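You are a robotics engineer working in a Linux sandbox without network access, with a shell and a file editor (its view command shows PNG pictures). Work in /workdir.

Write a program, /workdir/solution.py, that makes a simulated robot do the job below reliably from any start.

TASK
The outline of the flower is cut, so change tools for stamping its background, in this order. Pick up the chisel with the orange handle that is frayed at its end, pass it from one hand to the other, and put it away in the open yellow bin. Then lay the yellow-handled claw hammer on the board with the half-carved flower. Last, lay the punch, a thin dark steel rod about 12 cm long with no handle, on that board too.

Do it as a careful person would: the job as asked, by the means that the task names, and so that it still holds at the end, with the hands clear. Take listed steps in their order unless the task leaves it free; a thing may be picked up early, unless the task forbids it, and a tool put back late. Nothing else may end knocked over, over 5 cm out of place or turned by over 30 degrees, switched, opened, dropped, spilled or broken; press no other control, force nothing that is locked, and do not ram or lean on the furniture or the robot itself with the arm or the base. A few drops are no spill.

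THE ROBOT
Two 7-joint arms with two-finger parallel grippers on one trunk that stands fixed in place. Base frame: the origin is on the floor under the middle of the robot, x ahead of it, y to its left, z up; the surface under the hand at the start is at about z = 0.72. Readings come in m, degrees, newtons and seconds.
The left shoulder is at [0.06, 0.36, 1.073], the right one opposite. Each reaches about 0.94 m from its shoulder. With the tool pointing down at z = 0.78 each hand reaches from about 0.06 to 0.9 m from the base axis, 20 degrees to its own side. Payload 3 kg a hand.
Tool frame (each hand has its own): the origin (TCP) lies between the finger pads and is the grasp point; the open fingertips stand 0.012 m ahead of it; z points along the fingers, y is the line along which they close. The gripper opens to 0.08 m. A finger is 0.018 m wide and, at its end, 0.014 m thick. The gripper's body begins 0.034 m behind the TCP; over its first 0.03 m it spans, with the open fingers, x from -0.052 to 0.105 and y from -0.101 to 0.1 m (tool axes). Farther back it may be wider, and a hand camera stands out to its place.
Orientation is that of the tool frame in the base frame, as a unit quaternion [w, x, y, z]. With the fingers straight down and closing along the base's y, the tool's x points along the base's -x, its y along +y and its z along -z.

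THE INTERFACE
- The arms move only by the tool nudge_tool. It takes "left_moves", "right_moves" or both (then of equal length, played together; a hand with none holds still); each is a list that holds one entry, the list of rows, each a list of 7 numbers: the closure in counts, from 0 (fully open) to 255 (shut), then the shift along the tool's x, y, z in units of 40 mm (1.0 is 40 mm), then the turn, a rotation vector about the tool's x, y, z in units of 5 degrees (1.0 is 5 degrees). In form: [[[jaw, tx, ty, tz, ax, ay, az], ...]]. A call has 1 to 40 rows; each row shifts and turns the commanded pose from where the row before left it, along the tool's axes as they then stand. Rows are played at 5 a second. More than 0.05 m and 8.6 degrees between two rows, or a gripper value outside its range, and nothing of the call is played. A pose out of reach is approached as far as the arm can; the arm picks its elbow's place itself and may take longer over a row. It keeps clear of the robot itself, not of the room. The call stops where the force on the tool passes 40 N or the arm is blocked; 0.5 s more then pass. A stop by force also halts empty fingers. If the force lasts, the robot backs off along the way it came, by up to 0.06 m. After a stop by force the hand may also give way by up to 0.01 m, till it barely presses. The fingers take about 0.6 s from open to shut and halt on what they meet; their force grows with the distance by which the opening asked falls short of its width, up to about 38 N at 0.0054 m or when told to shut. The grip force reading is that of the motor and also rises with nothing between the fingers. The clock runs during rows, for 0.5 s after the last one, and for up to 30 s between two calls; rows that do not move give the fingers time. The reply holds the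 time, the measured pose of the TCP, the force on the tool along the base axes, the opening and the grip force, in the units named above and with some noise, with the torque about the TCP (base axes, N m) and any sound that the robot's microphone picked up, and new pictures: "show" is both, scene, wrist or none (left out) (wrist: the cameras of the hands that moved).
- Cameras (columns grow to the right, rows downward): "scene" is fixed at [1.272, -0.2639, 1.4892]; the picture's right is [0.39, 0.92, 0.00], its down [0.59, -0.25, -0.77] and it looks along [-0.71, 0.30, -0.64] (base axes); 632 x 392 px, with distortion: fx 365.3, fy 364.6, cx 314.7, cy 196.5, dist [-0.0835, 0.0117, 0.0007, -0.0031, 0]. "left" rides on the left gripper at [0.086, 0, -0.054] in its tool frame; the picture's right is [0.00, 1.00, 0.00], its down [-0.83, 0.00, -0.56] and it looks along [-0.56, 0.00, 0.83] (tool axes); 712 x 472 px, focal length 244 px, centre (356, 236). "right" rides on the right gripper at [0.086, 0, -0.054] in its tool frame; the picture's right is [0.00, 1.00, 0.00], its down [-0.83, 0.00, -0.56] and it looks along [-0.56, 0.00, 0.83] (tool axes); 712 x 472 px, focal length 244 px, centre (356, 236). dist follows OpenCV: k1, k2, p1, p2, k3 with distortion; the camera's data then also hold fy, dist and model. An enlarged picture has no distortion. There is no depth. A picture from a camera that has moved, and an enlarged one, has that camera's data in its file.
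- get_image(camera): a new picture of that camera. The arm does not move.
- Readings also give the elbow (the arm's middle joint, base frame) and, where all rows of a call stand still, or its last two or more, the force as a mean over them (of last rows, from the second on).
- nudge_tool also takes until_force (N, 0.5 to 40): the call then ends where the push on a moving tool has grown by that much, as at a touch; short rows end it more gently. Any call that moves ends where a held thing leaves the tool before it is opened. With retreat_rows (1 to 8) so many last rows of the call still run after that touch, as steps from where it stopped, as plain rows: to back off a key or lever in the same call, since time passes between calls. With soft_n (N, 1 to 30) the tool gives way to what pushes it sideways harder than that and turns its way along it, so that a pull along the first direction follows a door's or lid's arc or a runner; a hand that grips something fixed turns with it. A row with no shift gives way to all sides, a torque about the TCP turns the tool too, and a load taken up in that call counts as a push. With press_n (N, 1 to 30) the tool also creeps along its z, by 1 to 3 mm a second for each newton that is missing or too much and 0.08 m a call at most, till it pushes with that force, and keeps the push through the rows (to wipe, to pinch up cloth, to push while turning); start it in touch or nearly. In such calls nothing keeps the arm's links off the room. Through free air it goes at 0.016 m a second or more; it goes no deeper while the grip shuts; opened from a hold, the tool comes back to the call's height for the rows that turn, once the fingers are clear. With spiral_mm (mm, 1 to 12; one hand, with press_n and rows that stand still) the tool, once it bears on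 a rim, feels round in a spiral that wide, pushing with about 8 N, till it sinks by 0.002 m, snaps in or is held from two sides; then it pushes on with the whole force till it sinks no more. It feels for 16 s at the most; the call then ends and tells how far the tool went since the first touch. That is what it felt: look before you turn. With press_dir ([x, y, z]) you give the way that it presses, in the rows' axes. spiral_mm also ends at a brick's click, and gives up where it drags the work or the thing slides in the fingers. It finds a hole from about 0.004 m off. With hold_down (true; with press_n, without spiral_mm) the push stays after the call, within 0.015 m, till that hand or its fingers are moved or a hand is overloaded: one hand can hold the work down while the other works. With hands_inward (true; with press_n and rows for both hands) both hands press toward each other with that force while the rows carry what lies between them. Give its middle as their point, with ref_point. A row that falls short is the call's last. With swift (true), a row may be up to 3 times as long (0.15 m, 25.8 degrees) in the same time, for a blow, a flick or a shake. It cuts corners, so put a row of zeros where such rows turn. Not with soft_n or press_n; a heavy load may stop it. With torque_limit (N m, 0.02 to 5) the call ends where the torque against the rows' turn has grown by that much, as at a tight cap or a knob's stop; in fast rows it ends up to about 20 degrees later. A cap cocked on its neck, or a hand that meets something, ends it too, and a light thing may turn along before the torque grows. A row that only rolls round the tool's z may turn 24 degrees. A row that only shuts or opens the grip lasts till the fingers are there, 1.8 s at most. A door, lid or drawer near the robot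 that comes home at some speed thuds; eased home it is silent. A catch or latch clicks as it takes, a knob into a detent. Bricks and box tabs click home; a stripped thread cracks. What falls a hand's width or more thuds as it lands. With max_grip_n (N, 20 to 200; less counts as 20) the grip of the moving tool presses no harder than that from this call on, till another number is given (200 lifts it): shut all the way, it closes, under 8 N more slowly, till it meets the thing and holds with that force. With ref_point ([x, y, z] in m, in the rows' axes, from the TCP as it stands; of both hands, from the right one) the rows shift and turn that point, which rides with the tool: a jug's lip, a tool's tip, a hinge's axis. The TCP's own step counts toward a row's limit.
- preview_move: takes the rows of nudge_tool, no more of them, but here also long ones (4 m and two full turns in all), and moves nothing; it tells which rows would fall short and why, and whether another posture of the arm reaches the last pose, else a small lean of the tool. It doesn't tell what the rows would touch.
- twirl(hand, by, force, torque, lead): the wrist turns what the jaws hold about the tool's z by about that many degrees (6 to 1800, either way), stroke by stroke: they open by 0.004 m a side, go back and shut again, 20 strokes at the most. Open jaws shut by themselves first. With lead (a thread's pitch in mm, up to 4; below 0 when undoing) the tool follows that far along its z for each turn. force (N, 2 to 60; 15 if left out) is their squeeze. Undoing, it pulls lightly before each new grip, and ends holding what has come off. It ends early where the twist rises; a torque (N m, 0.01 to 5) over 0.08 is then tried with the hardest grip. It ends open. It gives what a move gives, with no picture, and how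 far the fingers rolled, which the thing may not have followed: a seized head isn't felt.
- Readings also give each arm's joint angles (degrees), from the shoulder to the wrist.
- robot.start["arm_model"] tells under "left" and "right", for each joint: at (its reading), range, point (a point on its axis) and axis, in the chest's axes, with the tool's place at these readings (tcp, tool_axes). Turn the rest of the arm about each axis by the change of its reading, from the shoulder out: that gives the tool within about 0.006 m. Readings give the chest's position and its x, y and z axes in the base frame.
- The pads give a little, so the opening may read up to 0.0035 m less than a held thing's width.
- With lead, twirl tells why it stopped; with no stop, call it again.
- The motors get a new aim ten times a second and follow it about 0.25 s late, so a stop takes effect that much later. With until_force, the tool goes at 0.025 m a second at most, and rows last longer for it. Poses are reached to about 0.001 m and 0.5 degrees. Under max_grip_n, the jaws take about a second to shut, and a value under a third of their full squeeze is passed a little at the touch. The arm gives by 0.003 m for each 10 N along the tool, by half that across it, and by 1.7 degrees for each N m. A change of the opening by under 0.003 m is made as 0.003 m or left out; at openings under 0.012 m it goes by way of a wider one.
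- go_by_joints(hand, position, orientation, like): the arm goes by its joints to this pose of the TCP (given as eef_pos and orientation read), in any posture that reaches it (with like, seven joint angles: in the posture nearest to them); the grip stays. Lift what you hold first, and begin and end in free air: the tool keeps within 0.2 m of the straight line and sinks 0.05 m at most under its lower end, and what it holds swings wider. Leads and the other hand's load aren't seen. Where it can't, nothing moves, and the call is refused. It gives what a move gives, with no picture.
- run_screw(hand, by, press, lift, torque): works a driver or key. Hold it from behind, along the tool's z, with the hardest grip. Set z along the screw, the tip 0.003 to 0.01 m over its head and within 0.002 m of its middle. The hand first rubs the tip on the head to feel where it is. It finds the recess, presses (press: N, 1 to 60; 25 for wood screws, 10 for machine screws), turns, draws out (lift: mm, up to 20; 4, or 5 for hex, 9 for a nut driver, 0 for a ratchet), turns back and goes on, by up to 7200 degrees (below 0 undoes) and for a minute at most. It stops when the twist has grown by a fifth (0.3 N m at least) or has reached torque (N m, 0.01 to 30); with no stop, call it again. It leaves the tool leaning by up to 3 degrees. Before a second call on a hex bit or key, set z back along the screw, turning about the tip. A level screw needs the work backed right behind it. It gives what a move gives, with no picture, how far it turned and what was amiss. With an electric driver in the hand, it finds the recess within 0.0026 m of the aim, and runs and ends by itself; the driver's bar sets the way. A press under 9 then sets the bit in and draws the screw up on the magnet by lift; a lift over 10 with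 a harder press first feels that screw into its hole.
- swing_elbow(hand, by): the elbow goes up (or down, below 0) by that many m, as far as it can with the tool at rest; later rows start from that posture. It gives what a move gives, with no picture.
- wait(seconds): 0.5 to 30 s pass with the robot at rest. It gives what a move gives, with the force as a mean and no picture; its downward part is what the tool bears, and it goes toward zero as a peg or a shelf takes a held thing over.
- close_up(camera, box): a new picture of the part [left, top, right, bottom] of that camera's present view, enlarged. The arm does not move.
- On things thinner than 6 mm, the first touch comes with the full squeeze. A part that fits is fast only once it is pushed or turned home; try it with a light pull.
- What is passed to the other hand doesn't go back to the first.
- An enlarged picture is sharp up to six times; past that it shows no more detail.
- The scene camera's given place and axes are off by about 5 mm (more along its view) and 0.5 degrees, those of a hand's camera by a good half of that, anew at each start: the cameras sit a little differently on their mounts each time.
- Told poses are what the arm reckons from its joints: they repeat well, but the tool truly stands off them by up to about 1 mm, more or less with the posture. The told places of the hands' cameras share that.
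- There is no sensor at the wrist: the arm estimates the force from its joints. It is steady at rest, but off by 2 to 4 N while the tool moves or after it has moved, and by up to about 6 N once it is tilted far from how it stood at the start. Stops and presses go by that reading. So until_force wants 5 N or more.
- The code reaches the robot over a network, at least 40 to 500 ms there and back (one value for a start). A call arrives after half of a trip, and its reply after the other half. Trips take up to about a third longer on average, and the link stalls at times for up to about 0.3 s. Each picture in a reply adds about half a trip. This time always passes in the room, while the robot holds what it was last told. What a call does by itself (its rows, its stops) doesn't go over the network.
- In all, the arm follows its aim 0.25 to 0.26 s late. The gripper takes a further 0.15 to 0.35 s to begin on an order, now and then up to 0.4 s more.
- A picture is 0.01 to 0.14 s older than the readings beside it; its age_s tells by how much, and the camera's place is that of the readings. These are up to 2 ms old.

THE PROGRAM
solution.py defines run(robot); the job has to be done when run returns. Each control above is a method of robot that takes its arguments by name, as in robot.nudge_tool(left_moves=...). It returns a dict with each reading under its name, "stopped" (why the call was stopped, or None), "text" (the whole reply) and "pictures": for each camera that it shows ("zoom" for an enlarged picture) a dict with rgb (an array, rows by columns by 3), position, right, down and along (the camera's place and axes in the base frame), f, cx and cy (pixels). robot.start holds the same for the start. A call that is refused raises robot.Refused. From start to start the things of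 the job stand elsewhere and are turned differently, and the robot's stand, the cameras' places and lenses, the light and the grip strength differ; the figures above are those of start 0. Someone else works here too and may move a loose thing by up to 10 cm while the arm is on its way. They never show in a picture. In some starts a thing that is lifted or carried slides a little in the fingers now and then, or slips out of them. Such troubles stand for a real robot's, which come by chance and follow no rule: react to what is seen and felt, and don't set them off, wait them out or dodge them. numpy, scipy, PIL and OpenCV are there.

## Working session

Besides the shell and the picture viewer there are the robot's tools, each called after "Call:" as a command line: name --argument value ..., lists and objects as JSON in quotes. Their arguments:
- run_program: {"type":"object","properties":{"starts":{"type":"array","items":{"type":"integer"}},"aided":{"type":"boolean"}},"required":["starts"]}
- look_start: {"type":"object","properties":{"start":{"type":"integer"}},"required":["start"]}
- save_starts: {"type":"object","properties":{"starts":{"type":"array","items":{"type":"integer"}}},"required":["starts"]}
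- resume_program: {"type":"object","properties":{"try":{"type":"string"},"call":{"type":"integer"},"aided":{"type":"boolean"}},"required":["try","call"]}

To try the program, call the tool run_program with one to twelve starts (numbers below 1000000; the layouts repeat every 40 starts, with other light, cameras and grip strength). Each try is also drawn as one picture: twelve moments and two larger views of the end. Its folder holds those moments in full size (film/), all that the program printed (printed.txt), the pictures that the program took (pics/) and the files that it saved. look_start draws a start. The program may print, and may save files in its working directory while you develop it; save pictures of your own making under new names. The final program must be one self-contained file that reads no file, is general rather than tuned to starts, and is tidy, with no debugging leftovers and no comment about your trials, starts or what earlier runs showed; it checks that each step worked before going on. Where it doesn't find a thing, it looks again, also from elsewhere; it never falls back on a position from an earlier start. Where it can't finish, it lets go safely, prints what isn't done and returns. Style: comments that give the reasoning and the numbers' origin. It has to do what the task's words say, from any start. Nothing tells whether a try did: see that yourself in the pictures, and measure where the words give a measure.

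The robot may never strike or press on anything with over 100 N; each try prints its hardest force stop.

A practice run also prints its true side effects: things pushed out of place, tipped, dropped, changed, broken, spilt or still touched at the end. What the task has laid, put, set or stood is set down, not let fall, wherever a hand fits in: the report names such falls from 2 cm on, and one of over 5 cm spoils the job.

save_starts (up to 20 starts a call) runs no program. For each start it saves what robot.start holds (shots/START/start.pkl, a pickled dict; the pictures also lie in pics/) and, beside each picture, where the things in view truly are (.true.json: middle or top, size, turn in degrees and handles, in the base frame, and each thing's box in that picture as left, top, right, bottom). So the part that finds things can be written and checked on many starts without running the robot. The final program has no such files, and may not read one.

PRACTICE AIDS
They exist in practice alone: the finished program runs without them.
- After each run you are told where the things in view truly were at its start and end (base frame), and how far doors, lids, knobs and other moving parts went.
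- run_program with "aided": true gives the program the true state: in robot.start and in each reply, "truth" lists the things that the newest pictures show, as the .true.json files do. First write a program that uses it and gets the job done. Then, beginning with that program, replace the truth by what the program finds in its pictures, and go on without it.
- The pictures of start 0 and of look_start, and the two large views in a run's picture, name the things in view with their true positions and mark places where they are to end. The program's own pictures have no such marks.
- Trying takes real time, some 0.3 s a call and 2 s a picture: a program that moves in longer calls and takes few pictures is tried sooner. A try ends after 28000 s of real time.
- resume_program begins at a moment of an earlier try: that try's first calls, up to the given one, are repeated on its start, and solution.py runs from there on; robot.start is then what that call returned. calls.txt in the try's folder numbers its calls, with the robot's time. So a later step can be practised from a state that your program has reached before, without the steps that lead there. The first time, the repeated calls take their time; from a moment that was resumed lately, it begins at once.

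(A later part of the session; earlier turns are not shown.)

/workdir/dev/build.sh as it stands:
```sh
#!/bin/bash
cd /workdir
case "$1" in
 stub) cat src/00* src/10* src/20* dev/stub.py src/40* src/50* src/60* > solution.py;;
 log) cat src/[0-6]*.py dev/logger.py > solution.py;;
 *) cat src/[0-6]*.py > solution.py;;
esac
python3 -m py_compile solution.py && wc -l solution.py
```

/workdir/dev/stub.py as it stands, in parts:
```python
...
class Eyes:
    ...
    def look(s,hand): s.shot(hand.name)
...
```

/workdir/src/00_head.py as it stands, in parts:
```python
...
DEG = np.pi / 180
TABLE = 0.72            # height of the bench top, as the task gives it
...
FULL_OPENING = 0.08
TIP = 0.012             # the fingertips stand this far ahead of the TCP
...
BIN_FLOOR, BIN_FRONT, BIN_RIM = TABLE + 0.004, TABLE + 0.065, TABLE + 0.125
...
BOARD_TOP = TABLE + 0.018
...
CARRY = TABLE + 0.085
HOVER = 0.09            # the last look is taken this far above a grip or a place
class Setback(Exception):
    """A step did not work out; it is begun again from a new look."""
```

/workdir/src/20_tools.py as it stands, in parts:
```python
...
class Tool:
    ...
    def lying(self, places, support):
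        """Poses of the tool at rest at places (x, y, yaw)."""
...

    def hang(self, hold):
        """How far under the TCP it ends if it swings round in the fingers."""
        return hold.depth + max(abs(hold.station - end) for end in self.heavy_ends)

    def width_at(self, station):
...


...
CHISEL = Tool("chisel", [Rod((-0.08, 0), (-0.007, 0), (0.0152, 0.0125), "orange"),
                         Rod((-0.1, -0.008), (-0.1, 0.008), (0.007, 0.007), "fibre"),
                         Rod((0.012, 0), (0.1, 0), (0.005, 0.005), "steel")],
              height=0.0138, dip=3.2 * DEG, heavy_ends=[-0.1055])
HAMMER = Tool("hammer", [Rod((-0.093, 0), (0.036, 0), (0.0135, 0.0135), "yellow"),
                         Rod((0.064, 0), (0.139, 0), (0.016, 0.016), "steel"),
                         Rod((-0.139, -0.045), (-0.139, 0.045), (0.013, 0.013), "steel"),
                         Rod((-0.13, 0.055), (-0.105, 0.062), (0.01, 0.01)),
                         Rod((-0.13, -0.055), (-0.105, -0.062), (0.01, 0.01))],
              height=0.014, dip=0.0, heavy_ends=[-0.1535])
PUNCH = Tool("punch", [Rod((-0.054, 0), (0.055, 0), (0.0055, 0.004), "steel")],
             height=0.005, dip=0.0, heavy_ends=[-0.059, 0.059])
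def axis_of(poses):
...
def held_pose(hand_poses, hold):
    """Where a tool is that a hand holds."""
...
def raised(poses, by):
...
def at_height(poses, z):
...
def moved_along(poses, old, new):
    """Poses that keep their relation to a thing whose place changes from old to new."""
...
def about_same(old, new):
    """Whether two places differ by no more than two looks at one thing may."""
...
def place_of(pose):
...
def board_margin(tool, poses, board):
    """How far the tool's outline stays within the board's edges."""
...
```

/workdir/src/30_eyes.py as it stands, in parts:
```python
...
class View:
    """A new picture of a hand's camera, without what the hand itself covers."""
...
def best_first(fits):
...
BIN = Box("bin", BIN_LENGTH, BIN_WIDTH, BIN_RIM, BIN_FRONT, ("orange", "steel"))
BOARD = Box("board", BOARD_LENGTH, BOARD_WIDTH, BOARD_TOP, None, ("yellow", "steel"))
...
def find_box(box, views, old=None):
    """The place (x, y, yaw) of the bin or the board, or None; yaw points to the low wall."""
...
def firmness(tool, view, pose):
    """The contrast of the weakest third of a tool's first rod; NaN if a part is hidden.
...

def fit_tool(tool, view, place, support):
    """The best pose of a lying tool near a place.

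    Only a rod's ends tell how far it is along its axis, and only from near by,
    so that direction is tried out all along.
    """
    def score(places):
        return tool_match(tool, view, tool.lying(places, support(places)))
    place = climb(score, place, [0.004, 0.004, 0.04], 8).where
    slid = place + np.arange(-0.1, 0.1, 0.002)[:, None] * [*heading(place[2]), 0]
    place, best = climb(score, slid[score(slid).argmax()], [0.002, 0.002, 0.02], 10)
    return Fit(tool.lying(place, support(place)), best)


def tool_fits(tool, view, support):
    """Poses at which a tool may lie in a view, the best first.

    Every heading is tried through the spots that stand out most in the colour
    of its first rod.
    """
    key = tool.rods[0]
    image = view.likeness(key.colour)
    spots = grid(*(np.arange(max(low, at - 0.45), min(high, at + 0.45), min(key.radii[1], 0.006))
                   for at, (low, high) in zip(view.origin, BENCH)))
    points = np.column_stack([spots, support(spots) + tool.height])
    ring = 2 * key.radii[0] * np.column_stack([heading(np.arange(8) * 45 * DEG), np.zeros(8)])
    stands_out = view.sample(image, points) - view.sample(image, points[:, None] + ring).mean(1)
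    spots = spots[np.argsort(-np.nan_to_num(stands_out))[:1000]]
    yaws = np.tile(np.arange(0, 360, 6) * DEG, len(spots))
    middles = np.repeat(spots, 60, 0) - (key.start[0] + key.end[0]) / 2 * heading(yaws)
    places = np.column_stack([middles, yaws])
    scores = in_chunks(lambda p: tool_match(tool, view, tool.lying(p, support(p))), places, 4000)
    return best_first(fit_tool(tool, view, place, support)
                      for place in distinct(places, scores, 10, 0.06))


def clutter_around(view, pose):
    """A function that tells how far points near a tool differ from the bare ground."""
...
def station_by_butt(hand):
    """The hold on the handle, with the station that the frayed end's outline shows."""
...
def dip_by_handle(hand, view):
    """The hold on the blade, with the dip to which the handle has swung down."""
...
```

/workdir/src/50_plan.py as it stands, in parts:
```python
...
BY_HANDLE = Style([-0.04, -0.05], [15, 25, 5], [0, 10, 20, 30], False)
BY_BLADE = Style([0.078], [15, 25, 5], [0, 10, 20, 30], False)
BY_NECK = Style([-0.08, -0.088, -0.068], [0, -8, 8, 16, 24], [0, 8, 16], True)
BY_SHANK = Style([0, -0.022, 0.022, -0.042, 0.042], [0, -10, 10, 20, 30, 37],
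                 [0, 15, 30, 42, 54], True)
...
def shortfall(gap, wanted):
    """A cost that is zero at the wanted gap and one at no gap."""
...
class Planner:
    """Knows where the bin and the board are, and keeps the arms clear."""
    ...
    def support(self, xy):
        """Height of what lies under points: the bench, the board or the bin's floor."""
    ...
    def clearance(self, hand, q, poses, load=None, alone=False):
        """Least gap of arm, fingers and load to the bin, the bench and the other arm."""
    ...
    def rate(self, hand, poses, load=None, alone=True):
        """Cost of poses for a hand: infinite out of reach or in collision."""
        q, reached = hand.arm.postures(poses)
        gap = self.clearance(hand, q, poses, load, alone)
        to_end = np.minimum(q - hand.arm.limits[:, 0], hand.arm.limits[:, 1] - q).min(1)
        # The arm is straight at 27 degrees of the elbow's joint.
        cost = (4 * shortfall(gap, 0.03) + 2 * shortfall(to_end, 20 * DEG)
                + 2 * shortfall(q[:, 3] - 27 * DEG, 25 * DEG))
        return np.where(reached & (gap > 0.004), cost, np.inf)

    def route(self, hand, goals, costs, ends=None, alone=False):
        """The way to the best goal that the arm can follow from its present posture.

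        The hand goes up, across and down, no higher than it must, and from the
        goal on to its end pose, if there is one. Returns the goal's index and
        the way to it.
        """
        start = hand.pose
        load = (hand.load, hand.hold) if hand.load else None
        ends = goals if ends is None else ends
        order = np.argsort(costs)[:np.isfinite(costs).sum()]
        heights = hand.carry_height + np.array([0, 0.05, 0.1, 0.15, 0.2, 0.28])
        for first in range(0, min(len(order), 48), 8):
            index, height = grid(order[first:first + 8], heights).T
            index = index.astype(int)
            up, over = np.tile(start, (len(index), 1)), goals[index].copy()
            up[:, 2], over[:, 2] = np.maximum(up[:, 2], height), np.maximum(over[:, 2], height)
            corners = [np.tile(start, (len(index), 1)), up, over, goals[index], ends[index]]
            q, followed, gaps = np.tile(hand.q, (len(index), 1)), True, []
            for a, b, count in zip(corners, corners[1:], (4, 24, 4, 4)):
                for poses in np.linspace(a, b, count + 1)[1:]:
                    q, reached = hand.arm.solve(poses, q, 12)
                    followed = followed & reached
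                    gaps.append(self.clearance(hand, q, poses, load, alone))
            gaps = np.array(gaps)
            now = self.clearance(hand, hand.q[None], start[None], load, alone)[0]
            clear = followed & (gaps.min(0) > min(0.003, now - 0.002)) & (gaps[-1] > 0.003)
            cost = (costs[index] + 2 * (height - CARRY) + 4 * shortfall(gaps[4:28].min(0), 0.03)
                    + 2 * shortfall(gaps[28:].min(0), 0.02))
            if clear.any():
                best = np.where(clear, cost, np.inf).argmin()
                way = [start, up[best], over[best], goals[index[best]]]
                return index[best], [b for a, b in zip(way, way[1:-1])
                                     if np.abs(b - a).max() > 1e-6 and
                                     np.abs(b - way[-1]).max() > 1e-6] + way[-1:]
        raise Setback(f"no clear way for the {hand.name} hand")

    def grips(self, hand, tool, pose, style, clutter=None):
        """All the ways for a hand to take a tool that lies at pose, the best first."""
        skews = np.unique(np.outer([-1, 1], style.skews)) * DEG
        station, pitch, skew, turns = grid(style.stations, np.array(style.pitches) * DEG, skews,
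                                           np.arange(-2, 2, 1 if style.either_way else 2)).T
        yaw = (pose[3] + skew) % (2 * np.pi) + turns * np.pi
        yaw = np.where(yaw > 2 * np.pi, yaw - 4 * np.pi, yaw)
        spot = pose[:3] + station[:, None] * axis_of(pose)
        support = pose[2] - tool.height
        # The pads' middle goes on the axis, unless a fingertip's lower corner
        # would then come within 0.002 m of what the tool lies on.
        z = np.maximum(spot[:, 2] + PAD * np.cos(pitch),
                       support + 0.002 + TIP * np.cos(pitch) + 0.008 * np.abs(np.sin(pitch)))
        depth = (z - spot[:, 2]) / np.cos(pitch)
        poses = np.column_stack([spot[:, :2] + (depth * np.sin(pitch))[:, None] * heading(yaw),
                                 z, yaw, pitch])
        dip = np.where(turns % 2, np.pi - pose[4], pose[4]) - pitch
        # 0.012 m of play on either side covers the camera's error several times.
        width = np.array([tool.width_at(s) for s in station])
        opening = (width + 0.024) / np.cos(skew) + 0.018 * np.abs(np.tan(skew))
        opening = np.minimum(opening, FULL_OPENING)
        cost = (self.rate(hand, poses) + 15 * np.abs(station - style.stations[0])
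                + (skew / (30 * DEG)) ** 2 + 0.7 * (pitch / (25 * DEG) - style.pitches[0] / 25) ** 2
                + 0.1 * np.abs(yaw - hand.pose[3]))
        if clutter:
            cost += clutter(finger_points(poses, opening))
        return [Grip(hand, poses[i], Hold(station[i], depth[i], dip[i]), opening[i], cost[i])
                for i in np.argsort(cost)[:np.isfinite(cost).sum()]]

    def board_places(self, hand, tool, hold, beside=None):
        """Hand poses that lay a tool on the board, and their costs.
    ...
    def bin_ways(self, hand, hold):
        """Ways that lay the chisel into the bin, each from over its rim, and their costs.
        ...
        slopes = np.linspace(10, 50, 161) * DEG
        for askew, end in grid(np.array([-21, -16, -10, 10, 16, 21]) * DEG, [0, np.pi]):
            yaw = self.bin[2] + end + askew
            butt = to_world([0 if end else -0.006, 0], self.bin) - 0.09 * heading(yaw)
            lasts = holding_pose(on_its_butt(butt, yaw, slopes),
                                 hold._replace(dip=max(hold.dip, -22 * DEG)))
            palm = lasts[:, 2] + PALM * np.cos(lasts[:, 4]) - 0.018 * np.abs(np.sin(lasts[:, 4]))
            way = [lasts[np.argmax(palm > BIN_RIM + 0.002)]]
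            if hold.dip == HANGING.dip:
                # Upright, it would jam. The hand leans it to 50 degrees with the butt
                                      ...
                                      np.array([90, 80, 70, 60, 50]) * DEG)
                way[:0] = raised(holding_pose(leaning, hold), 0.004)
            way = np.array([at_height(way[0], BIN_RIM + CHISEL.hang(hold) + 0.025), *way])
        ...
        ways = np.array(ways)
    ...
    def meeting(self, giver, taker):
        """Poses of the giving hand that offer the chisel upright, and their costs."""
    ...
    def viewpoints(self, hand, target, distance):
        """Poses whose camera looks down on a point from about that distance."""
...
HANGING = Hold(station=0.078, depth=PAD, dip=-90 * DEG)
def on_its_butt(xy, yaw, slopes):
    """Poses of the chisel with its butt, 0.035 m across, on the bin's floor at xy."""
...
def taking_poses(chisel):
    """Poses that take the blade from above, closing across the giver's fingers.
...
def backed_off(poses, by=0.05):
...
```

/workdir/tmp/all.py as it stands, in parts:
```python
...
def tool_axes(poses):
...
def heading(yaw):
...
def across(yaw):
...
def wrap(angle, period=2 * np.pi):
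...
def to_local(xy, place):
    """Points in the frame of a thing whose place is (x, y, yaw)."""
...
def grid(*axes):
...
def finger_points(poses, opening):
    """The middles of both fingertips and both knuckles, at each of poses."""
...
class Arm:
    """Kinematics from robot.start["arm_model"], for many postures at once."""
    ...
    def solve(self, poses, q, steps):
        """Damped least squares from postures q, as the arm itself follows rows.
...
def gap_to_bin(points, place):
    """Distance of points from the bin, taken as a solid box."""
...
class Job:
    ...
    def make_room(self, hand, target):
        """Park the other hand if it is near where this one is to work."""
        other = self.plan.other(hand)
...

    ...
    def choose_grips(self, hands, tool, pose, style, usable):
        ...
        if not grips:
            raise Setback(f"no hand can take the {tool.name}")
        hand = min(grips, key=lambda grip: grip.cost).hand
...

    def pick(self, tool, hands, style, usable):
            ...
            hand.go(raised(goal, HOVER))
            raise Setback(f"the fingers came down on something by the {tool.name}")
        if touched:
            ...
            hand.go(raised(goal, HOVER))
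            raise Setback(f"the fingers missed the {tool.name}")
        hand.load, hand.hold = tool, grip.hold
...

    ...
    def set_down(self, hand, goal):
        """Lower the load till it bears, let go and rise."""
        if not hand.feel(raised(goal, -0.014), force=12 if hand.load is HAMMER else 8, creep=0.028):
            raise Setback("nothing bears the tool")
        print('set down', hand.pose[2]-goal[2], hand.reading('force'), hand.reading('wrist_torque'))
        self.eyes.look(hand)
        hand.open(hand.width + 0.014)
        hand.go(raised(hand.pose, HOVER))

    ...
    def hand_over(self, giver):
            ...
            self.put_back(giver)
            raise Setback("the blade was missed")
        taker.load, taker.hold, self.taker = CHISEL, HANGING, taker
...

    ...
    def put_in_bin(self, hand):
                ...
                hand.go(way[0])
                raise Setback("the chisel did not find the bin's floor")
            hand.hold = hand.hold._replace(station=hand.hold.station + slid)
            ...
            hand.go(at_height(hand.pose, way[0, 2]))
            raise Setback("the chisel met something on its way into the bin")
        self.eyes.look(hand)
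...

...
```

View /workdir/runs/015_start3/film.png

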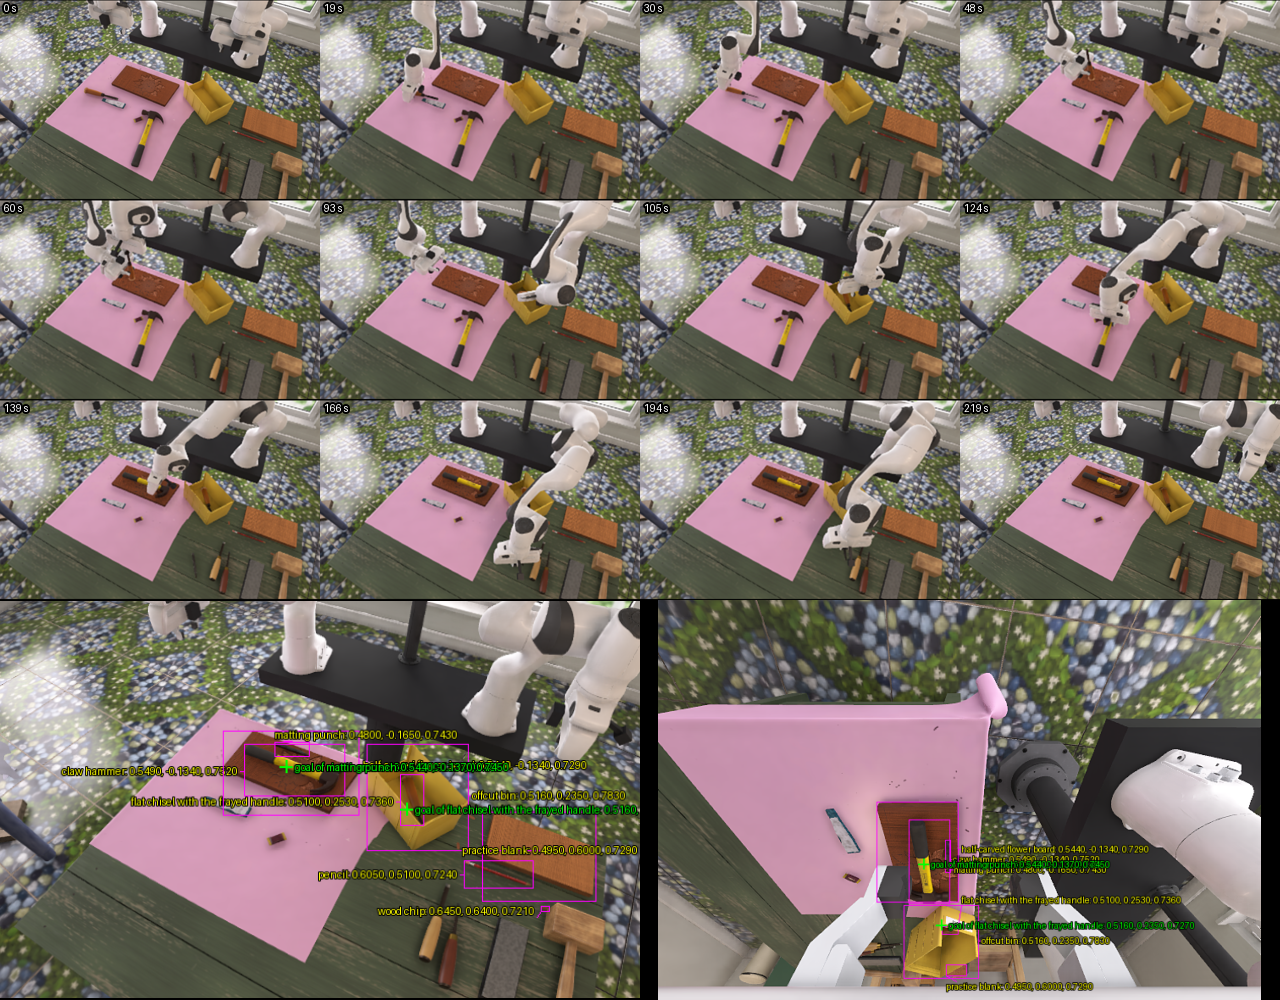

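```bash
cd /workdir && cp -r src tmp/src_old && cat > src/40_hand.py <<'EOF'
# ---------------------------------------------------------------------------
# Moving a hand
# ---------------------------------------------------------------------------

# Shut on nothing, the fingers read under 0.0005 m; the blade's flat is 0.003 m.
EMPTY = 0.0008


class Hand:
    """One arm: its readings, its rows, its fingers and what they hold."""

    def __init__(self, robot, readings, name):
        self.robot, self.readings, self.name = robot, readings, name
        self.arm = Arm(robot.start, name)
        self.opening = FULL_OPENING
        self.load = self.hold = None
        self.taken_from = None  # a pose at which the load can be put back
        self.failed = []        # poses at which the hand was held up

    def reading(self, what):
        return np.array(self.readings[f"{self.name}_{what}"], float)

    @property
    def q(self):
        return np.radians(self.reading("joint angles"))

    @property
    def width(self):
        return float(self.reading("grip_width"))

    @property
    def axes(self):
        return Rotation.from_quat(np.roll(self.reading("orientation"), -1)).as_matrix()

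    @property
    def pose(self):
        axes, q = self.axes, self.q
        wound = self.arm.side * (q[6] - q[0] - q[2])
        yaw = wound + wrap(np.arctan2(-axes[0, 1], axes[1, 1]) - wound)
        return np.array([*self.reading("eef_pos"), yaw, np.arctan2(axes[2, 0], -axes[2, 2])])

    @property
    def carry_height(self):
        """High enough to clear the board by 0.02 m even with a load that has swung round."""
        return max(CARRY, BOARD_TOP + 0.022 + self.load.hang(self.hold)) if self.load else CARRY

    def picture(self):
        return self.robot.get_image(camera=self.name)["pictures"][self.name]

    def play(self, rows, **options):
        """Play rows of shifts and turns; returns why they were stopped, if they were."""
        jaw = 255 * (1 - self.opening / FULL_OPENING)
        rows = [[jaw, *map(float, row)] for row in rows]
        for first in range(0, len(rows), 40):
            before = self.pose
            try:
                self.readings.update(self.robot.nudge_tool(
                    **{f"{self.name}_moves": [rows[first:first + 40]]}, **options))
            except self.robot.Refused as refusal:
                raise Setback(f"a move was refused: {refusal}") from None
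            self.check_load(before)
            if self.readings["stopped"]:
                return self.readings["stopped"]
        return None

    def check_load(self, *earlier):
        if self.load and self.width < EMPTY:
            tool, self.load = self.load, None
            raise Slip(tool, [held_pose(pose, self.hold)[:2] for pose in (self.pose, *earlier)])

    def move(self, way, step, turn, **options):
        """Go through the poses of way in straight lines, in rows of at most step and turn."""
        last, axes, rows = self.pose, self.axes, []
        for goal in way:
            change = goal - last
            count = int(max(np.linalg.norm(change[:3]) / step,
                            np.linalg.norm(change[3:]) / turn)) + 1
            for pose in np.linspace(last, goal, count + 1)[1:]:
                new = tool_axes(pose)
                rows.append([*axes.T @ change[:3] / count / 0.04,
                             *Rotation.from_matrix(axes.T @ new).as_rotvec() / (5 * DEG)])
                axes = new
            # The arm lags by a row; a still one keeps it from cutting the corner.
            rows.append([0] * 6)
            last = goal
        return self.play(rows, **options)

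    def go(self, *way):
        """A move through free air, which has to arrive; a load is carried more gently.

        Rows count from the last aim, and that lies beyond a hand which presses on
        something. A second move makes up for it.
        """
        pace = (0.03, 6.5 * DEG) if self.load else (0.04, 8 * DEG)
        stopped = self.move(way, *pace)
        if not stopped and np.linalg.norm(self.pose[:3] - way[-1][:3]) > 0.004:
            stopped = self.move(way[-1:], *pace)
        if stopped or np.linalg.norm(self.pose[:3] - way[-1][:3]) > 0.008:
            self.failed.append(way[-1])
            raise Setback(f"the {self.name} hand did not arrive: {stopped or 'out of reach'}")

    def feel(self, *way, force=7, creep=0.0):
        """A slow move that ends at a touch; tells whether there was one.

        7 N is safely above the reading's drift. The arm stops 0.3 s late and
        yields 0.3 mm a newton, so a last stretch on which a hard touch is to be
        expected is crept at 0.0015 m a row: that adds only 8 N.
        """
        *way, goal = way
        back = [self.pose, *way][-1] - goal
        way.append(goal + back * min(1, creep / np.linalg.norm(back[:3])))
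        return bool(self.move(way, 0.02, 4 * DEG, until_force=force)
                    or creep and self.move([goal], 0.0015, 1 * DEG, until_force=force))

    def open(self, opening):
        self.load, self.opening = None, float(min(opening, FULL_OPENING))
        self.play([[0] * 6] * 2)

    def shut(self):
        self.opening = 0.0
        self.play([[0] * 6] * 3)
        return self.width


EOF
python3 - <<'EOF'
import re
p='/workdir/src/00_head.py'; s=open(p).read()
s=s.replace('''    """A step did not work out; it is begun again from a new look."""

''','''    """A step did not work out; it is begun again from a new look."""


class Slip(Setback):
    """A tool has left the fingers, above one of these spots."""

    def __init__(self, tool, spots):
        super().__init__(f"the {tool.name} slipped out of the fingers")
        self.tool, self.spots = tool, spots

''')
open(p,'w').write(s)

p='/workdir/src/50_plan.py'; s=open(p).read()
s=s.replace('''                + 2 * shortfall(q[:, 3] - 27 * DEG, 25 * DEG))
''','''                + 2 * shortfall(q[:, 3] - 27 * DEG, 25 * DEG))
        for pose in hand.failed:
            cost += 3 * (np.abs(poses - pose) < [0.03, 0.03, 0.12, 12 * DEG, 7 * DEG]).all(1)
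''')
old=s[s.index('    def route('):s.index('    def grips(')]
new='''    def route(self, hand, goals, costs, ends=None, alone=False):
        """The way to the best goal that the arm can follow from its present posture.

        The hand goes up, across and down, no higher than it must, and from the
        goal on to its end pose, if there is one. A load had better go round the
        bin than over it: what slips in there cannot be reached again. Returns
        the goal's index and the way to it.
        """
        load = (hand.load, hand.hold) if hand.load else None
        ends = goals if ends is None else ends
        order = np.argsort(costs)[:np.isfinite(costs).sum()]
        now = self.clearance(hand, hand.q[None], hand.pose[None], load, alone)[0]
        for first in range(0, min(len(order), 48), 8):
            index, rise, bend = grid(order[first:first + 8], [0, 0.05, 0.1, 0.15, 0.2, 0.28],
                                     [0, -0.25, 0.25] if load else [0]).T
            index = index.astype(int)
            start = np.tile(hand.pose, (len(index), 1))
            up, over = (at_height(poses, np.maximum(poses[:, 2], hand.carry_height + rise))
                        for poses in (start, goals[index]))
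            halfway = (up + over) / 2
            halfway[:, :2] += bend[:, None] * (over - up)[:, [1, 0]] * [-1, 1]
            corners = np.array([start, up, halfway, over, goals[index], ends[index]])
            path = np.vstack([np.linspace(a, b, count + 1)[1:]
                              for a, b, count in zip(corners, corners[1:], (4, 12, 12, 4, 4))])
            q, followed, gaps = np.tile(hand.q, (len(index), 1)), True, np.zeros(path.shape[:2])
            for step, poses in enumerate(path):
                q, reached = hand.arm.solve(poses, q, 12)
                followed = followed & reached
                gaps[step] = self.clearance(hand, q, poses, load, alone)
            clear = followed & (gaps.min(0) > min(0.003, now - 0.002)) & (gaps[-1] > 0.003)
            cost = (costs[index] + 2 * rise + np.abs(bend) + 4 * shortfall(gaps[4:28].min(0), 0.03)
                    + 2 * shortfall(gaps[28:].min(0), 0.02))
            if load:
                aside = gap_to_bin(at_height(path[..., :3], BIN_RIM), self.bin)
                cost += 8 * shortfall(np.maximum(aside, 0), 0.08).mean(0)
            if clear.any():
                best = np.where(clear, cost, np.inf).argmin()
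                way = corners[[0, 1, 2, 3, 4] if bend[best] else [0, 1, 3, 4], best]
                moves = np.abs(np.diff(way, axis=0)).max(1) > 1e-6
                return index[best], way[1:][moves] if moves.any() else way[-1:]
        raise Setback(f"no clear way for the {hand.name} hand")

'''
s=s.replace(old,new)
s=s.replace("def grips(self, hand, tool, pose, style, clutter=None):","def grips(self, hand, tool, pose, style, clutter):")
s=s.replace('''                + 0.1 * np.abs(yaw - hand.pose[3]))
        if clutter:
            cost += clutter(finger_points(poses, opening))
''','''                + 0.1 * np.abs(yaw - hand.pose[3])
                + 3 * clutter(finger_points(poses, opening)[:, :2]).sum(1))
''')
old=s[s.index('            if hold.dip == HANGING.dip:'):s.index('                way[:0] = raised')]
new='''            if hold.dip < -50 * DEG:
                # Upright, it would jam. The hand leans it to 50 degrees with the butt
                # just off the floor; from there on the floor turns it in the fingers.
                leaning = on_its_butt(butt + 0.025 * heading(yaw), yaw,
                                      np.linspace(-hold.dip, 50 * DEG, 5))
'''
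s=s.replace(old,new)
open(p,'w').write(s)
EOF
cat > src/60_job.py <<'EOF'
# ---------------------------------------------------------------------------
# The job
# ---------------------------------------------------------------------------

# A camera sees 0.2 m round a spot well enough, so these spots cover the bench.
SCAN = list(grid([0.45, 0.65, 0.85], np.linspace(-0.42, 0.54, 6)))
TRIES = 8


class Job:
    def __init__(self, robot):
        readings = dict(robot.start)
        self.hands = [Hand(robot, readings, name) for name in ("left", "right")]
        self.plan = Planner(self.hands)
        self.leads = {}     # for each tool, the spots at which to look first
        self.laid = {}      # poses of the tools that were seen on the board
        self.taker = None   # the hand that the chisel was passed to

    # -- getting about --

    def holder(self, tool):
        return next((hand for hand in self.hands if hand.load is tool), None)

    def travel(self, hand, goals, costs, ends=None, alone=False):
        index, way = self.plan.route(hand, goals, costs, ends, alone)
        hand.go(*way)
        return index

    def park(self, hand):
        """Up and out to the hand's own side, where it is in nobody's way."""
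        side = hand.arm.side
        if side * hand.pose[1] < 0.42 or hand.pose[2] < 1.0:
            poses = grid([0.45], [0.5 * side], [1.05], -side * np.arange(4) * 45 * DEG, [0])
            costs = self.plan.rate(hand, poses) + np.abs(poses[:, 3] - hand.pose[3])
            self.travel(hand, poses, costs, alone=True)

    def make_room(self, hand, target):
        """Park the other hand if it is near where this one is to work."""
        other = self.plan.other(hand)
        if other.arm.side * (other.pose[1] - target[1]) < 0.45:
            self.park(other)

    def view(self, xy, distance):
        """A picture from over a spot, by the hand that is at work or else the nearer one."""
        hand = min(self.hands, key=lambda h: (not h.load, np.linalg.norm(h.arm.shoulder[:2] - xy)))
        self.make_room(hand, xy)
        self.travel(hand, *self.plan.viewpoints(hand, np.array([*xy, TABLE]), distance))
        return View(hand)

    # -- finding things --

    def survey(self):
        """Find the bin and the board, and note where each tool seems to lie.

        From 0.4 m the cameras pass high over everything.
        """
        spots = [(0.55, 0.27), (0.85, 0.25), (0.55, -0.27), (0.85, -0.25)]
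        views = [self.view(spot, 0.4) for spot in spots]
        more = iter(SCAN)
        while True:
            self.plan.bin, self.plan.board = find_box(BIN, views), find_box(BOARD, views)
            if self.plan.bin is not None and self.plan.board is not None:
                break
            spot = next(more, None)
            if spot is None:
                raise Setback("the bin or the board is nowhere to be seen")
            views = views[-3:] + [self.view(spot, 0.4)]
        for tool in (CHISEL, HAMMER, PUNCH):
            fits = [fit._replace(score=fit.score + looks_right(tool, view, fit))
                    for view in views for fit in tool_fits(tool, view, self.plan.support)[:3]]
            self.leads[tool] = [fit.where[:2] for fit in best_first(fits)[:4]]

    def search(self, tool):
        """A tool's pose and the view that showed it, or None if it is nowhere.

        Only a look from right above counts; anything like the tool that shows
        farther off is the next spot to look at. The thin punch needs a nearer look.
        """
        first = self.leads[tool][0]
        spots = self.leads[tool] + sorted(SCAN, key=lambda spot: np.linalg.norm(spot - first))
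        looked = np.empty((0, 2))
        while spots:
            spot = spots.pop(0)
            if (np.linalg.norm(looked - spot, axis=1) < 0.05).any():
                continue
            looked = np.vstack([looked, spot])
            try:
                view = self.view(spot, 0.25 if tool is PUNCH else 0.32)
            except Slip:
                raise
            except Setback:
                continue
            fits = tool_fits(tool, view, self.plan.support)
            right = [fit for fit in fits if looks_right(tool, view, fit)]
            if right and np.linalg.norm(right[0].where[:2] - spot) < 0.09:
                self.leads[tool] = [right[0].where[:2]]
                return right[0].where, view
            spots[:0] = [fit.where[:2] for fit in right[:1] or fits[:2] if fit.score > 0.45]
        return None

    def locate(self, tool):
        found = self.search(tool)
        if not found:
            raise Setback(f"the {tool.name} is nowhere to be seen")
        return found

    def refit(self, box, view, old):
        """The place of the bin or the board in a new view; the old one if it is hidden."""
        place = find_box(box, [view], old)
        return old if place is None else place

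    def in_bin(self, pose):
        return gap_to_bin(pose[:3], self.plan.bin) < 0

    # -- picking up and setting down --

    def approach(self, hands, tool, found, style, onward):
        """Bring a hand over the best grip; onward(grip) is the cost of going on from it."""
        pose, view = found
        clutter = clutter_around(view, pose)
        choices = []
        for hand in hands:
            later, grips = {}, []
            for grip in self.plan.grips(hand, tool, pose, style, clutter):
                if grip.hold not in later and len(later) < 8:
                    later[grip.hold] = onward(grip)
                grips.append(grip._replace(cost=grip.cost + later.get(grip.hold, np.inf)))
            if any(np.isfinite(grip.cost) for grip in grips):
                choices.append(grips)
        for grips in sorted(choices, key=lambda grips: min(grip.cost for grip in grips)):
            hand, poses = grips[0].hand, np.array([grip.pose for grip in grips])
            self.make_room(hand, pose)
            try:
                index, way = self.plan.route(hand, raised(poses, HOVER),
                                             np.array([grip.cost for grip in grips]), poses)
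            except Setback:
                continue
            hand.open(grips[index].opening)
            hand.go(*way)
            return grips[index]
        raise Setback(f"no hand can take the {tool.name}")

    def pick(self, hands, tool, found, style, onward):
        """Take up a tool that was found, and return the hand that has it."""
        grip = self.approach(hands, tool, found, style, onward)
        hand, goal, pose = grip.hand, grip.pose, found[0]
        for height in (HOVER, 0.04):
            if height < HOVER:
                hand.go(raised(goal, height))
            seen = confirm(tool, View(hand), pose, self.plan.support)
            if seen is None:
                if height < HOVER:
                    print("   (low look failed)")
                    continue
                raise Setback(f"the {tool.name} is no longer where it was")
            if height == HOVER:
                goal, pose = moved_along(goal, place_of(pose), place_of(seen)), seen
        if hand.feel(goal, creep=0.005):
            if hand.pose[2] > goal[2] + 0.004:
                hand.failed.append(goal)
                raise Setback(f"the fingers came down on something by the {tool.name}")
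            hand.go(raised(hand.pose, 0.0015))
        # The pads give by up to 0.0035 m, and a blade is 0.003 m or 0.012 m by how it lies.
        width = hand.shut()
        if width < EMPTY or abs(width - tool.width_at(grip.hold.station)) > 0.008:
            hand.open(grip.opening)
            raise Setback(f"the fingers missed the {tool.name}")
        hand.load, hand.hold, hand.taken_from = tool, grip.hold, goal
        hand.go(at_height(goal, hand.carry_height))
        return hand

    def set_down(self, hand, goal):
        """Lower the load till it bears, let go and rise.

        A tool that has swung round in the fingers is levelled by what it comes down
        on; the hammer takes 12 N for that. If it jams on its end, the hand goes on
        slantwise, away from that end. The aim lies deep enough to reach the bench.
        """
        force = 12 if hand.load is HAMMER else 8
        away = axis_of(held_pose(goal, hand.hold._replace(dip=np.pi * (np.cos(hand.hold.dip) < 0))))
        away *= -np.sign(hand.load.heavy_end(hand.hold))
        for _ in range(2):
            touched = hand.feel(raised(goal, -0.035), force=force, creep=0.049)
            # The pads reach 0.012 m past the TCP, so it cannot have slid down farther.
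            high = hand.pose[2] - goal[2]
            if touched and high < TIP:
                hand.open(hand.width + 0.014)
                hand.go(raised(hand.pose, HOVER))
                return
            goal = goal + [*away[:2] * high / 2, 0, 0, 0]
        hand.failed.append(goal)
        raise Setback(f"the {hand.load.name} does not come to lie")

    def put_back(self, hand):
        poses = hand.taken_from[None]
        self.make_room(hand, hand.taken_from)
        self.travel(hand, at_height(poses, hand.carry_height), np.zeros(1), poses)
        self.set_down(hand, hand.taken_from)

    # -- the chisel --

    def hand_over(self, giver):
        """The giver holds the chisel upright and the other hand takes it from above."""
        taker = self.plan.other(giver)
        self.park(taker)
        self.travel(giver, *self.plan.meeting(giver, taker))
        goals = taking_poses(held_pose(giver.pose, giver.hold))
        above = raised(goals, 0.06)
        taker.open(FULL_OPENING)
        index = self.travel(taker, above, self.plan.rate(taker, above), goals)
        giver.check_load()
        giver.hold = station_by_butt(giver)
        goal = goals[index]
        goal[:3] = taking_poses(held_pose(giver.pose, giver.hold))[0, :3]
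        if taker.feel(goal):
            # The tip has met the hand's body; it belongs 0.012 m farther out.
            taker.go(raised(taker.pose, 0.012))
        if taker.shut() < EMPTY:
            taker.open(FULL_OPENING)
            taker.go(raised(goal, 0.1))
            self.park(taker)
            self.put_back(giver)
            raise Setback("the blade was missed")
        taker.load, taker.hold, self.taker = CHISEL, HANGING, taker
        taker.taken_from = at_height(goal, self.plan.support(goal[:2]) + 0.02)
        giver.open(0.06)
        giver.go(backed_off(giver.pose, 0.1))
        taker.check_load()

    def put_in_bin(self, hand):
        self.make_room(hand, self.plan.bin)
        for _ in range(4):
            planned, hold = self.plan.bin, hand.hold
            ways, costs = self.plan.bin_ways(hand, hold)
            index = self.travel(hand, ways[:, 0], costs)
            view = View(hand)
            self.plan.bin = find_box(BIN, [view], planned)
            if self.plan.bin is None:
                self.plan.bin = planned
                self.plan.bin = self.refit(BIN, self.view(planned[:2], 0.45), planned)
                continue
            if hold.dip != HANGING.dip:
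                hand.hold = dip_by_handle(hand, view)
            if about_same(planned, self.plan.bin) and abs(hand.hold.dip - hold.dip) < 10 * DEG:
                break
        else:
            raise Setback("the bin cannot be made out")
        way = moved_along(ways[index], planned, self.plan.bin)
        hand.go(way[0])
        if hold.dip == HANGING.dip:
            # The height at which the butt meets the floor tells how far the blade has slid.
            touched = hand.feel(raised(way[1], -0.025), creep=0.04)
            slid = hand.pose[2] - way[1, 2] + 0.004
            if not touched or slid > 0.03:
                hand.go(at_height(hand.pose, way[0, 2]))
                raise Setback("the chisel did not find the bin's floor")
            hand.hold = hold._replace(station=hold.station + slid)
            way = self.plan.bin_ways(hand, hand.hold)[0][index]
        if len(way) > 2:
            hand.feel(*way[1:-1], force=14)
        if hand.feel(way[-1], force=12, creep=0.006) and hand.pose[2] > way[-1, 2] + 0.004:
            hand.failed.append(way[-1])
            hand.go(at_height(hand.pose, way[0, 2]))
            raise Setback("the chisel met something on its way into the bin")
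        hand.open(hand.width + 0.02)
        self.leads[CHISEL] = [self.plan.bin[:2]]
        hand.go(raised(hand.pose, 0.1))

    def stow_chisel(self):
        """Once it has been passed, only the taking hand may pick the chisel up again."""
        if not self.holder(CHISEL):
            found = self.locate(CHISEL)
            if self.taker and self.in_bin(found[0]):
                return
            if self.taker:
                self.pick([self.taker], CHISEL, found, BY_BLADE,
                          lambda grip: self.plan.bin_ways(grip.hand, HANGING)[1].min())
                self.taker.hold = dip_by_handle(self.taker, View(self.taker))
            else:
                giver = self.pick(self.hands, CHISEL, found, BY_HANDLE, lambda grip: (
                    self.plan.bin_ways(self.plan.other(grip.hand), HANGING)[1].min()))
                giver.hold = station_by_butt(giver)
        if not self.taker:
            self.hand_over(self.holder(CHISEL))
        self.put_in_bin(self.taker)
        # The walls may hide it; it was felt on the floor, so it is in if it is nowhere else.
        found = self.search(CHISEL)
        if found and not self.in_bin(found[0]):
            raise Setback("the chisel is not in the bin")
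        if found:
            self.plan.bin = self.refit(BIN, found[1], self.plan.bin)

    # -- the hammer and the punch --

    def look_at_board(self):
        """See where the board is, and which of the tools laid on it lie within its edges.

        The hammer's outline has the claw on both sides, hence the 0.01 m of grace.
        """
        view = self.view(self.plan.board[:2], 0.32)
        self.plan.board = self.refit(BOARD, view, self.plan.board)
        for tool, pose in list(self.laid.items()):
            self.leads[tool] = [self.laid.pop(tool)[:2]]
            seen = confirm(tool, view, pose, self.plan.support)
            pose = self.locate(tool)[0] if seen is None else seen
            if board_margin(tool, pose, self.plan.board) > -0.01:
                self.laid[tool] = pose

    def lay(self, tool):
        def places(hand, hold):
            return self.plan.board_places(hand, tool, hold, self.laid.get(HAMMER))
        hand = self.holder(tool)
        if hand:
            self.look_at_board()
        else:
            self.laid.pop(tool, None)
            hand = self.pick(self.hands, tool, self.locate(tool),
                             BY_NECK if tool is HAMMER else BY_SHANK,
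                             lambda grip: places(grip.hand, grip.hold)[1].min(initial=np.inf))
        self.make_room(hand, self.plan.board)
        for _ in range(3):
            planned = self.plan.board
            poses, costs = places(hand, hand.hold)
            goal = poses[self.travel(hand, at_height(poses, hand.carry_height + 0.01), costs, poses)]
            self.plan.board = self.refit(BOARD, View(hand), planned)
            if about_same(planned, self.plan.board):
                break
        else:
            raise Setback("the board cannot be made out")
        self.set_down(hand, goal)
        self.laid[tool] = tool.lying(place_of(held_pose(hand.pose, hand.hold)), BOARD_TOP)
        self.look_at_board()
        if tool not in self.laid:
            raise Setback(f"the {tool.name} is not on the board")

    # -- the whole --

    def persist(self, step, *args):
        """Try a step till it works, and tell whether it did."""
        for _ in range(TRIES):
            try:
                step(*args)
                return True
            except Slip as slip:
                print(f"Once more: {slip}.")
                self.leads[slip.tool] = slip.spots
            except Setback as setback:
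                print(f"Once more: {setback}.")
        return False

    def work(self):
        """Do the steps in their order; returns those that are not done."""
        todo = ["putting the chisel into the bin", "laying the hammer", "laying the punch"]
        if not (self.persist(self.survey) and self.persist(self.stow_chisel)):
            return todo
        for _ in range(3):
            if not self.persist(self.lay, HAMMER):
                return todo[1:]
            if not self.persist(self.lay, PUNCH):
                return todo[2:]
            if HAMMER in self.laid:
                return []
        return todo[1:2]

    def clear_hands(self):
        for hand in self.hands:
            if hand.load:
                self.put_back(hand)
        for hand in sorted(self.hands, key=lambda hand: -hand.arm.side * hand.pose[1]):
            self.park(hand)


def run(robot):
    job = Job(robot)
    left_over = job.work()
    if not job.persist(job.clear_hands):
        left_over.append("clearing the hands")
    print(f"Not done: {', '.join(left_over)}." if left_over else "The job is done.")
EOF
python3 - <<'EOF'
p='/workdir/src/20_tools.py'; s=open(p).read()
s=s.replace('''    def hang(self, hold):
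        """How far under the TCP it ends if it swings round in the fingers."""
        return hold.depth + max(abs(hold.station - end) for end in self.heavy_ends)
''','''    def heavy_end(self, hold):
        """From the pads to the end that sinks if the tool swings round in them."""
        return max((end - hold.station for end in self.heavy_ends), key=abs)

    def hang(self, hold):
        """How far under the TCP that end then is."""
        return hold.depth + abs(self.heavy_end(hold))
''')
open(p,'w').write(s)
p='/workdir/src/30_eyes.py'; s=open(p).read()
s=s.replace('''def fit_tool(tool, view, place, support):''','''def looks_right(tool, view, fit):
    """Whether a fit is the tool itself. In the bin, the walls hide much of the chisel."""
    least = 0.3 if tool is CHISEL else 0.45
    return bool(fit.score > least and firmness(tool, view, fit.where) > 0.38)


def fit_tool(tool, view, place, support):''')
s=s.replace('''def tool_fits(tool, view, support):''','''def confirm(tool, view, pose, support):
    """The exact pose of a tool that should lie at pose, or None if it does not."""
    seen, score = fit_tool(tool, view, place_of(pose), support)
    near = np.linalg.norm(seen[:2] - pose[:2]) < 0.02 and abs(wrap(seen[3] - pose[3])) < 8 * DEG
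    return seen if near and score > 0.42 else None


def tool_fits(tool, view, support):''')
open(p,'w').write(s)
EOF
cat > dev/logger.py <<'EOF'


# ---- development logging ----
import pickle, sys, time
NAMES={'chisel':'flat chisel with the frayed handle','hammer':'claw hammer','punch':'matting punch','bin':'offcut bin','board':'half-carved flower board'}
_LOG=[]; _T={}; _JOB=[]
np.set_printoptions(precision=3,suppress=True,linewidth=200)
def _note(r):
    for t in r.get('truth') or []:
        old=_T.get(t['name'])
        if old and np.linalg.norm(np.array(old['centre'])-t['centre'])>0.004 and not any(h.load and NAMES[h.load.name]==t['name'] for h in _JOB[0].hands) and 'pink' not in t['name'] and 'chip' not in t['name']:
            print('   MOVED',t['name'],old['centre'],old.get('yaw'),'->',t['centre'],t.get('yaw'),t.get('tilt'))
        _T[t['name']]=t
def _now(): return 't=%.0f'%_JOB[0].hands[0].readings['time_s']
def _true(n):
    t=_T.get(NAMES[n])
    if not t: return None
    y=(t['yaw']-90*(n in('hammer','bin')))*DEG; c=np.array(t['centre'][:2])
    return np.array([*(c-0.005*across(y)*(n=='hammer')),y])
def _err(n,p):
    t=_true(n)
    return '' if t is None else 'err %s'%np.round(np.r_[to_local(p,t)*1000,wrap(p[2]-t[2],np.pi if n in('board','punch') else 2*np.pi)/DEG],1)
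def _picture(h):
    r=h.robot.get_image(camera=h.name); _note(r); p=dict(r['pictures'][h.name]); hands=_JOB[0].hands
    for g in hands:
        if g.load and NAMES[g.load.name] in _T:
            t=_T[NAMES[g.load.name]]; e=held_pose(g.pose,g.hold)
            print('   inhand',g.name,g.load.name,'off',g.axes.T@(np.array(t['centre'])-e[:3]),'tilt',t['tilt'],'exp',round(abs(wrap(e[4],np.pi))/DEG),'w',g.width,_now())
    p['rgb']=cv2.imencode('.png',p['rgb'])[1]
    f=sys._getframe(2); why=[]
    while f and len(why)<3: why.append(f.f_code.co_name); f=f.f_back
    _LOG.append(dict(cam=h.name,pic=p,truth=dict(_T),seen=[t['name'] for t in r.get('truth') or []],hands=[dict(q=g.q,pose=g.pose,width=g.width,load=g.load and g.load.name,hold=g.hold and tuple(g.hold)) for g in hands],why='<'.join(why),bin=_JOB[0].plan.bin,board=_JOB[0].plan.board))
    return r['pictures'][h.name]
Hand.picture=_picture
def _wrap(owner,name,say):
    fn=owner[name] if isinstance(owner,dict) else getattr(owner,name)
    def new(*a,**k):
        out=fn(*a,**k)
        text=say(out,*a,**k)
        if text: print(' ',name,text,_now(),'pic',len(_LOG)-1)
        return out
    owner.__setitem__(name,new) if isinstance(owner,dict) else setattr(owner,name,new)
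_G=globals()
_wrap(_G,'find_box',lambda o,box,views,old=None:f"{box.colour} {o} {'' if o is None else _err(box.colour,o)}")
_wrap(_G,'tool_fits',lambda o,tool,view,s:tool.name+' '+' | '.join('%s s%.2f f%.2f'%(f.where[:2],f.score,firmness(tool,view,f.where)) for f in o[:3])+' '+_err(tool.name,place_of(o[0].where)))
def _conf(o,tool,view,pose,s):
    f=fit_tool(tool,view,place_of(pose),s)
    return f"{tool.name} {'OK' if o is not None else 'NO'} s{f.score:.2f} d {np.round(to_local(f.where,place_of(pose))*1000,1)} {wrap(f.where[3]-pose[3])/DEG:.1f} {_err(tool.name,place_of(f.where))}"
_wrap(_G,'confirm',_conf)
_wrap(_G,'station_by_butt',lambda o,h:'%.3f -> %.3f'%(h.hold.station,o.station))
_wrap(_G,'dip_by_handle',lambda o,h,v:'%.0f -> %.0f'%(h.hold.dip/DEG,o.dip/DEG))
_wrap(Job,'approach',lambda g,s,hands,tool,*a:f"{tool.name} {g.hand.name} {g.pose[:3]} yaw {g.pose[3]/DEG:.0f} pitch {g.pose[4]/DEG:.0f} st {g.hold.station} open {g.opening:.3f} cost {g.cost:.1f}")
_wrap(Hand,'shut',lambda o,h:f"{h.name} {o}")
_wrap(Hand,'feel',lambda o,h,*way,**k:f"{h.name} {o} dz {h.pose[2]-way[-1][2]:.4f} z {h.pose[2]:.4f} F {h.reading('force')} {k}")
_wrap(Hand,'play',lambda o,h,rows,**k:o and not k and f"{h.name} STOPPED {o[:150]}")
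_wrap(Job,'look_at_board',lambda o,s:' '.join(f"{t.name} margin {board_margin(t,p,s.plan.board):.3f}" for t,p in s.laid.items()))
_init=Job.__init__
def _new_init(s,robot):
    _init(s,robot); _JOB.append(s); _note(robot.start)
Job.__init__=_new_init
_run=run
def run(robot):
    t0=time.time()
    try: _run(robot)
    finally:
        print('real',round(time.time()-t0),'cpu',round(time.process_time()),_now())
        pickle.dump(dict(log=_LOG,start={k:v for k,v in robot.start.items() if k!='pictures'}),open('log.pkl','wb'))
EOF
dev/build.sh log
```

```text
1547 solution.py
```

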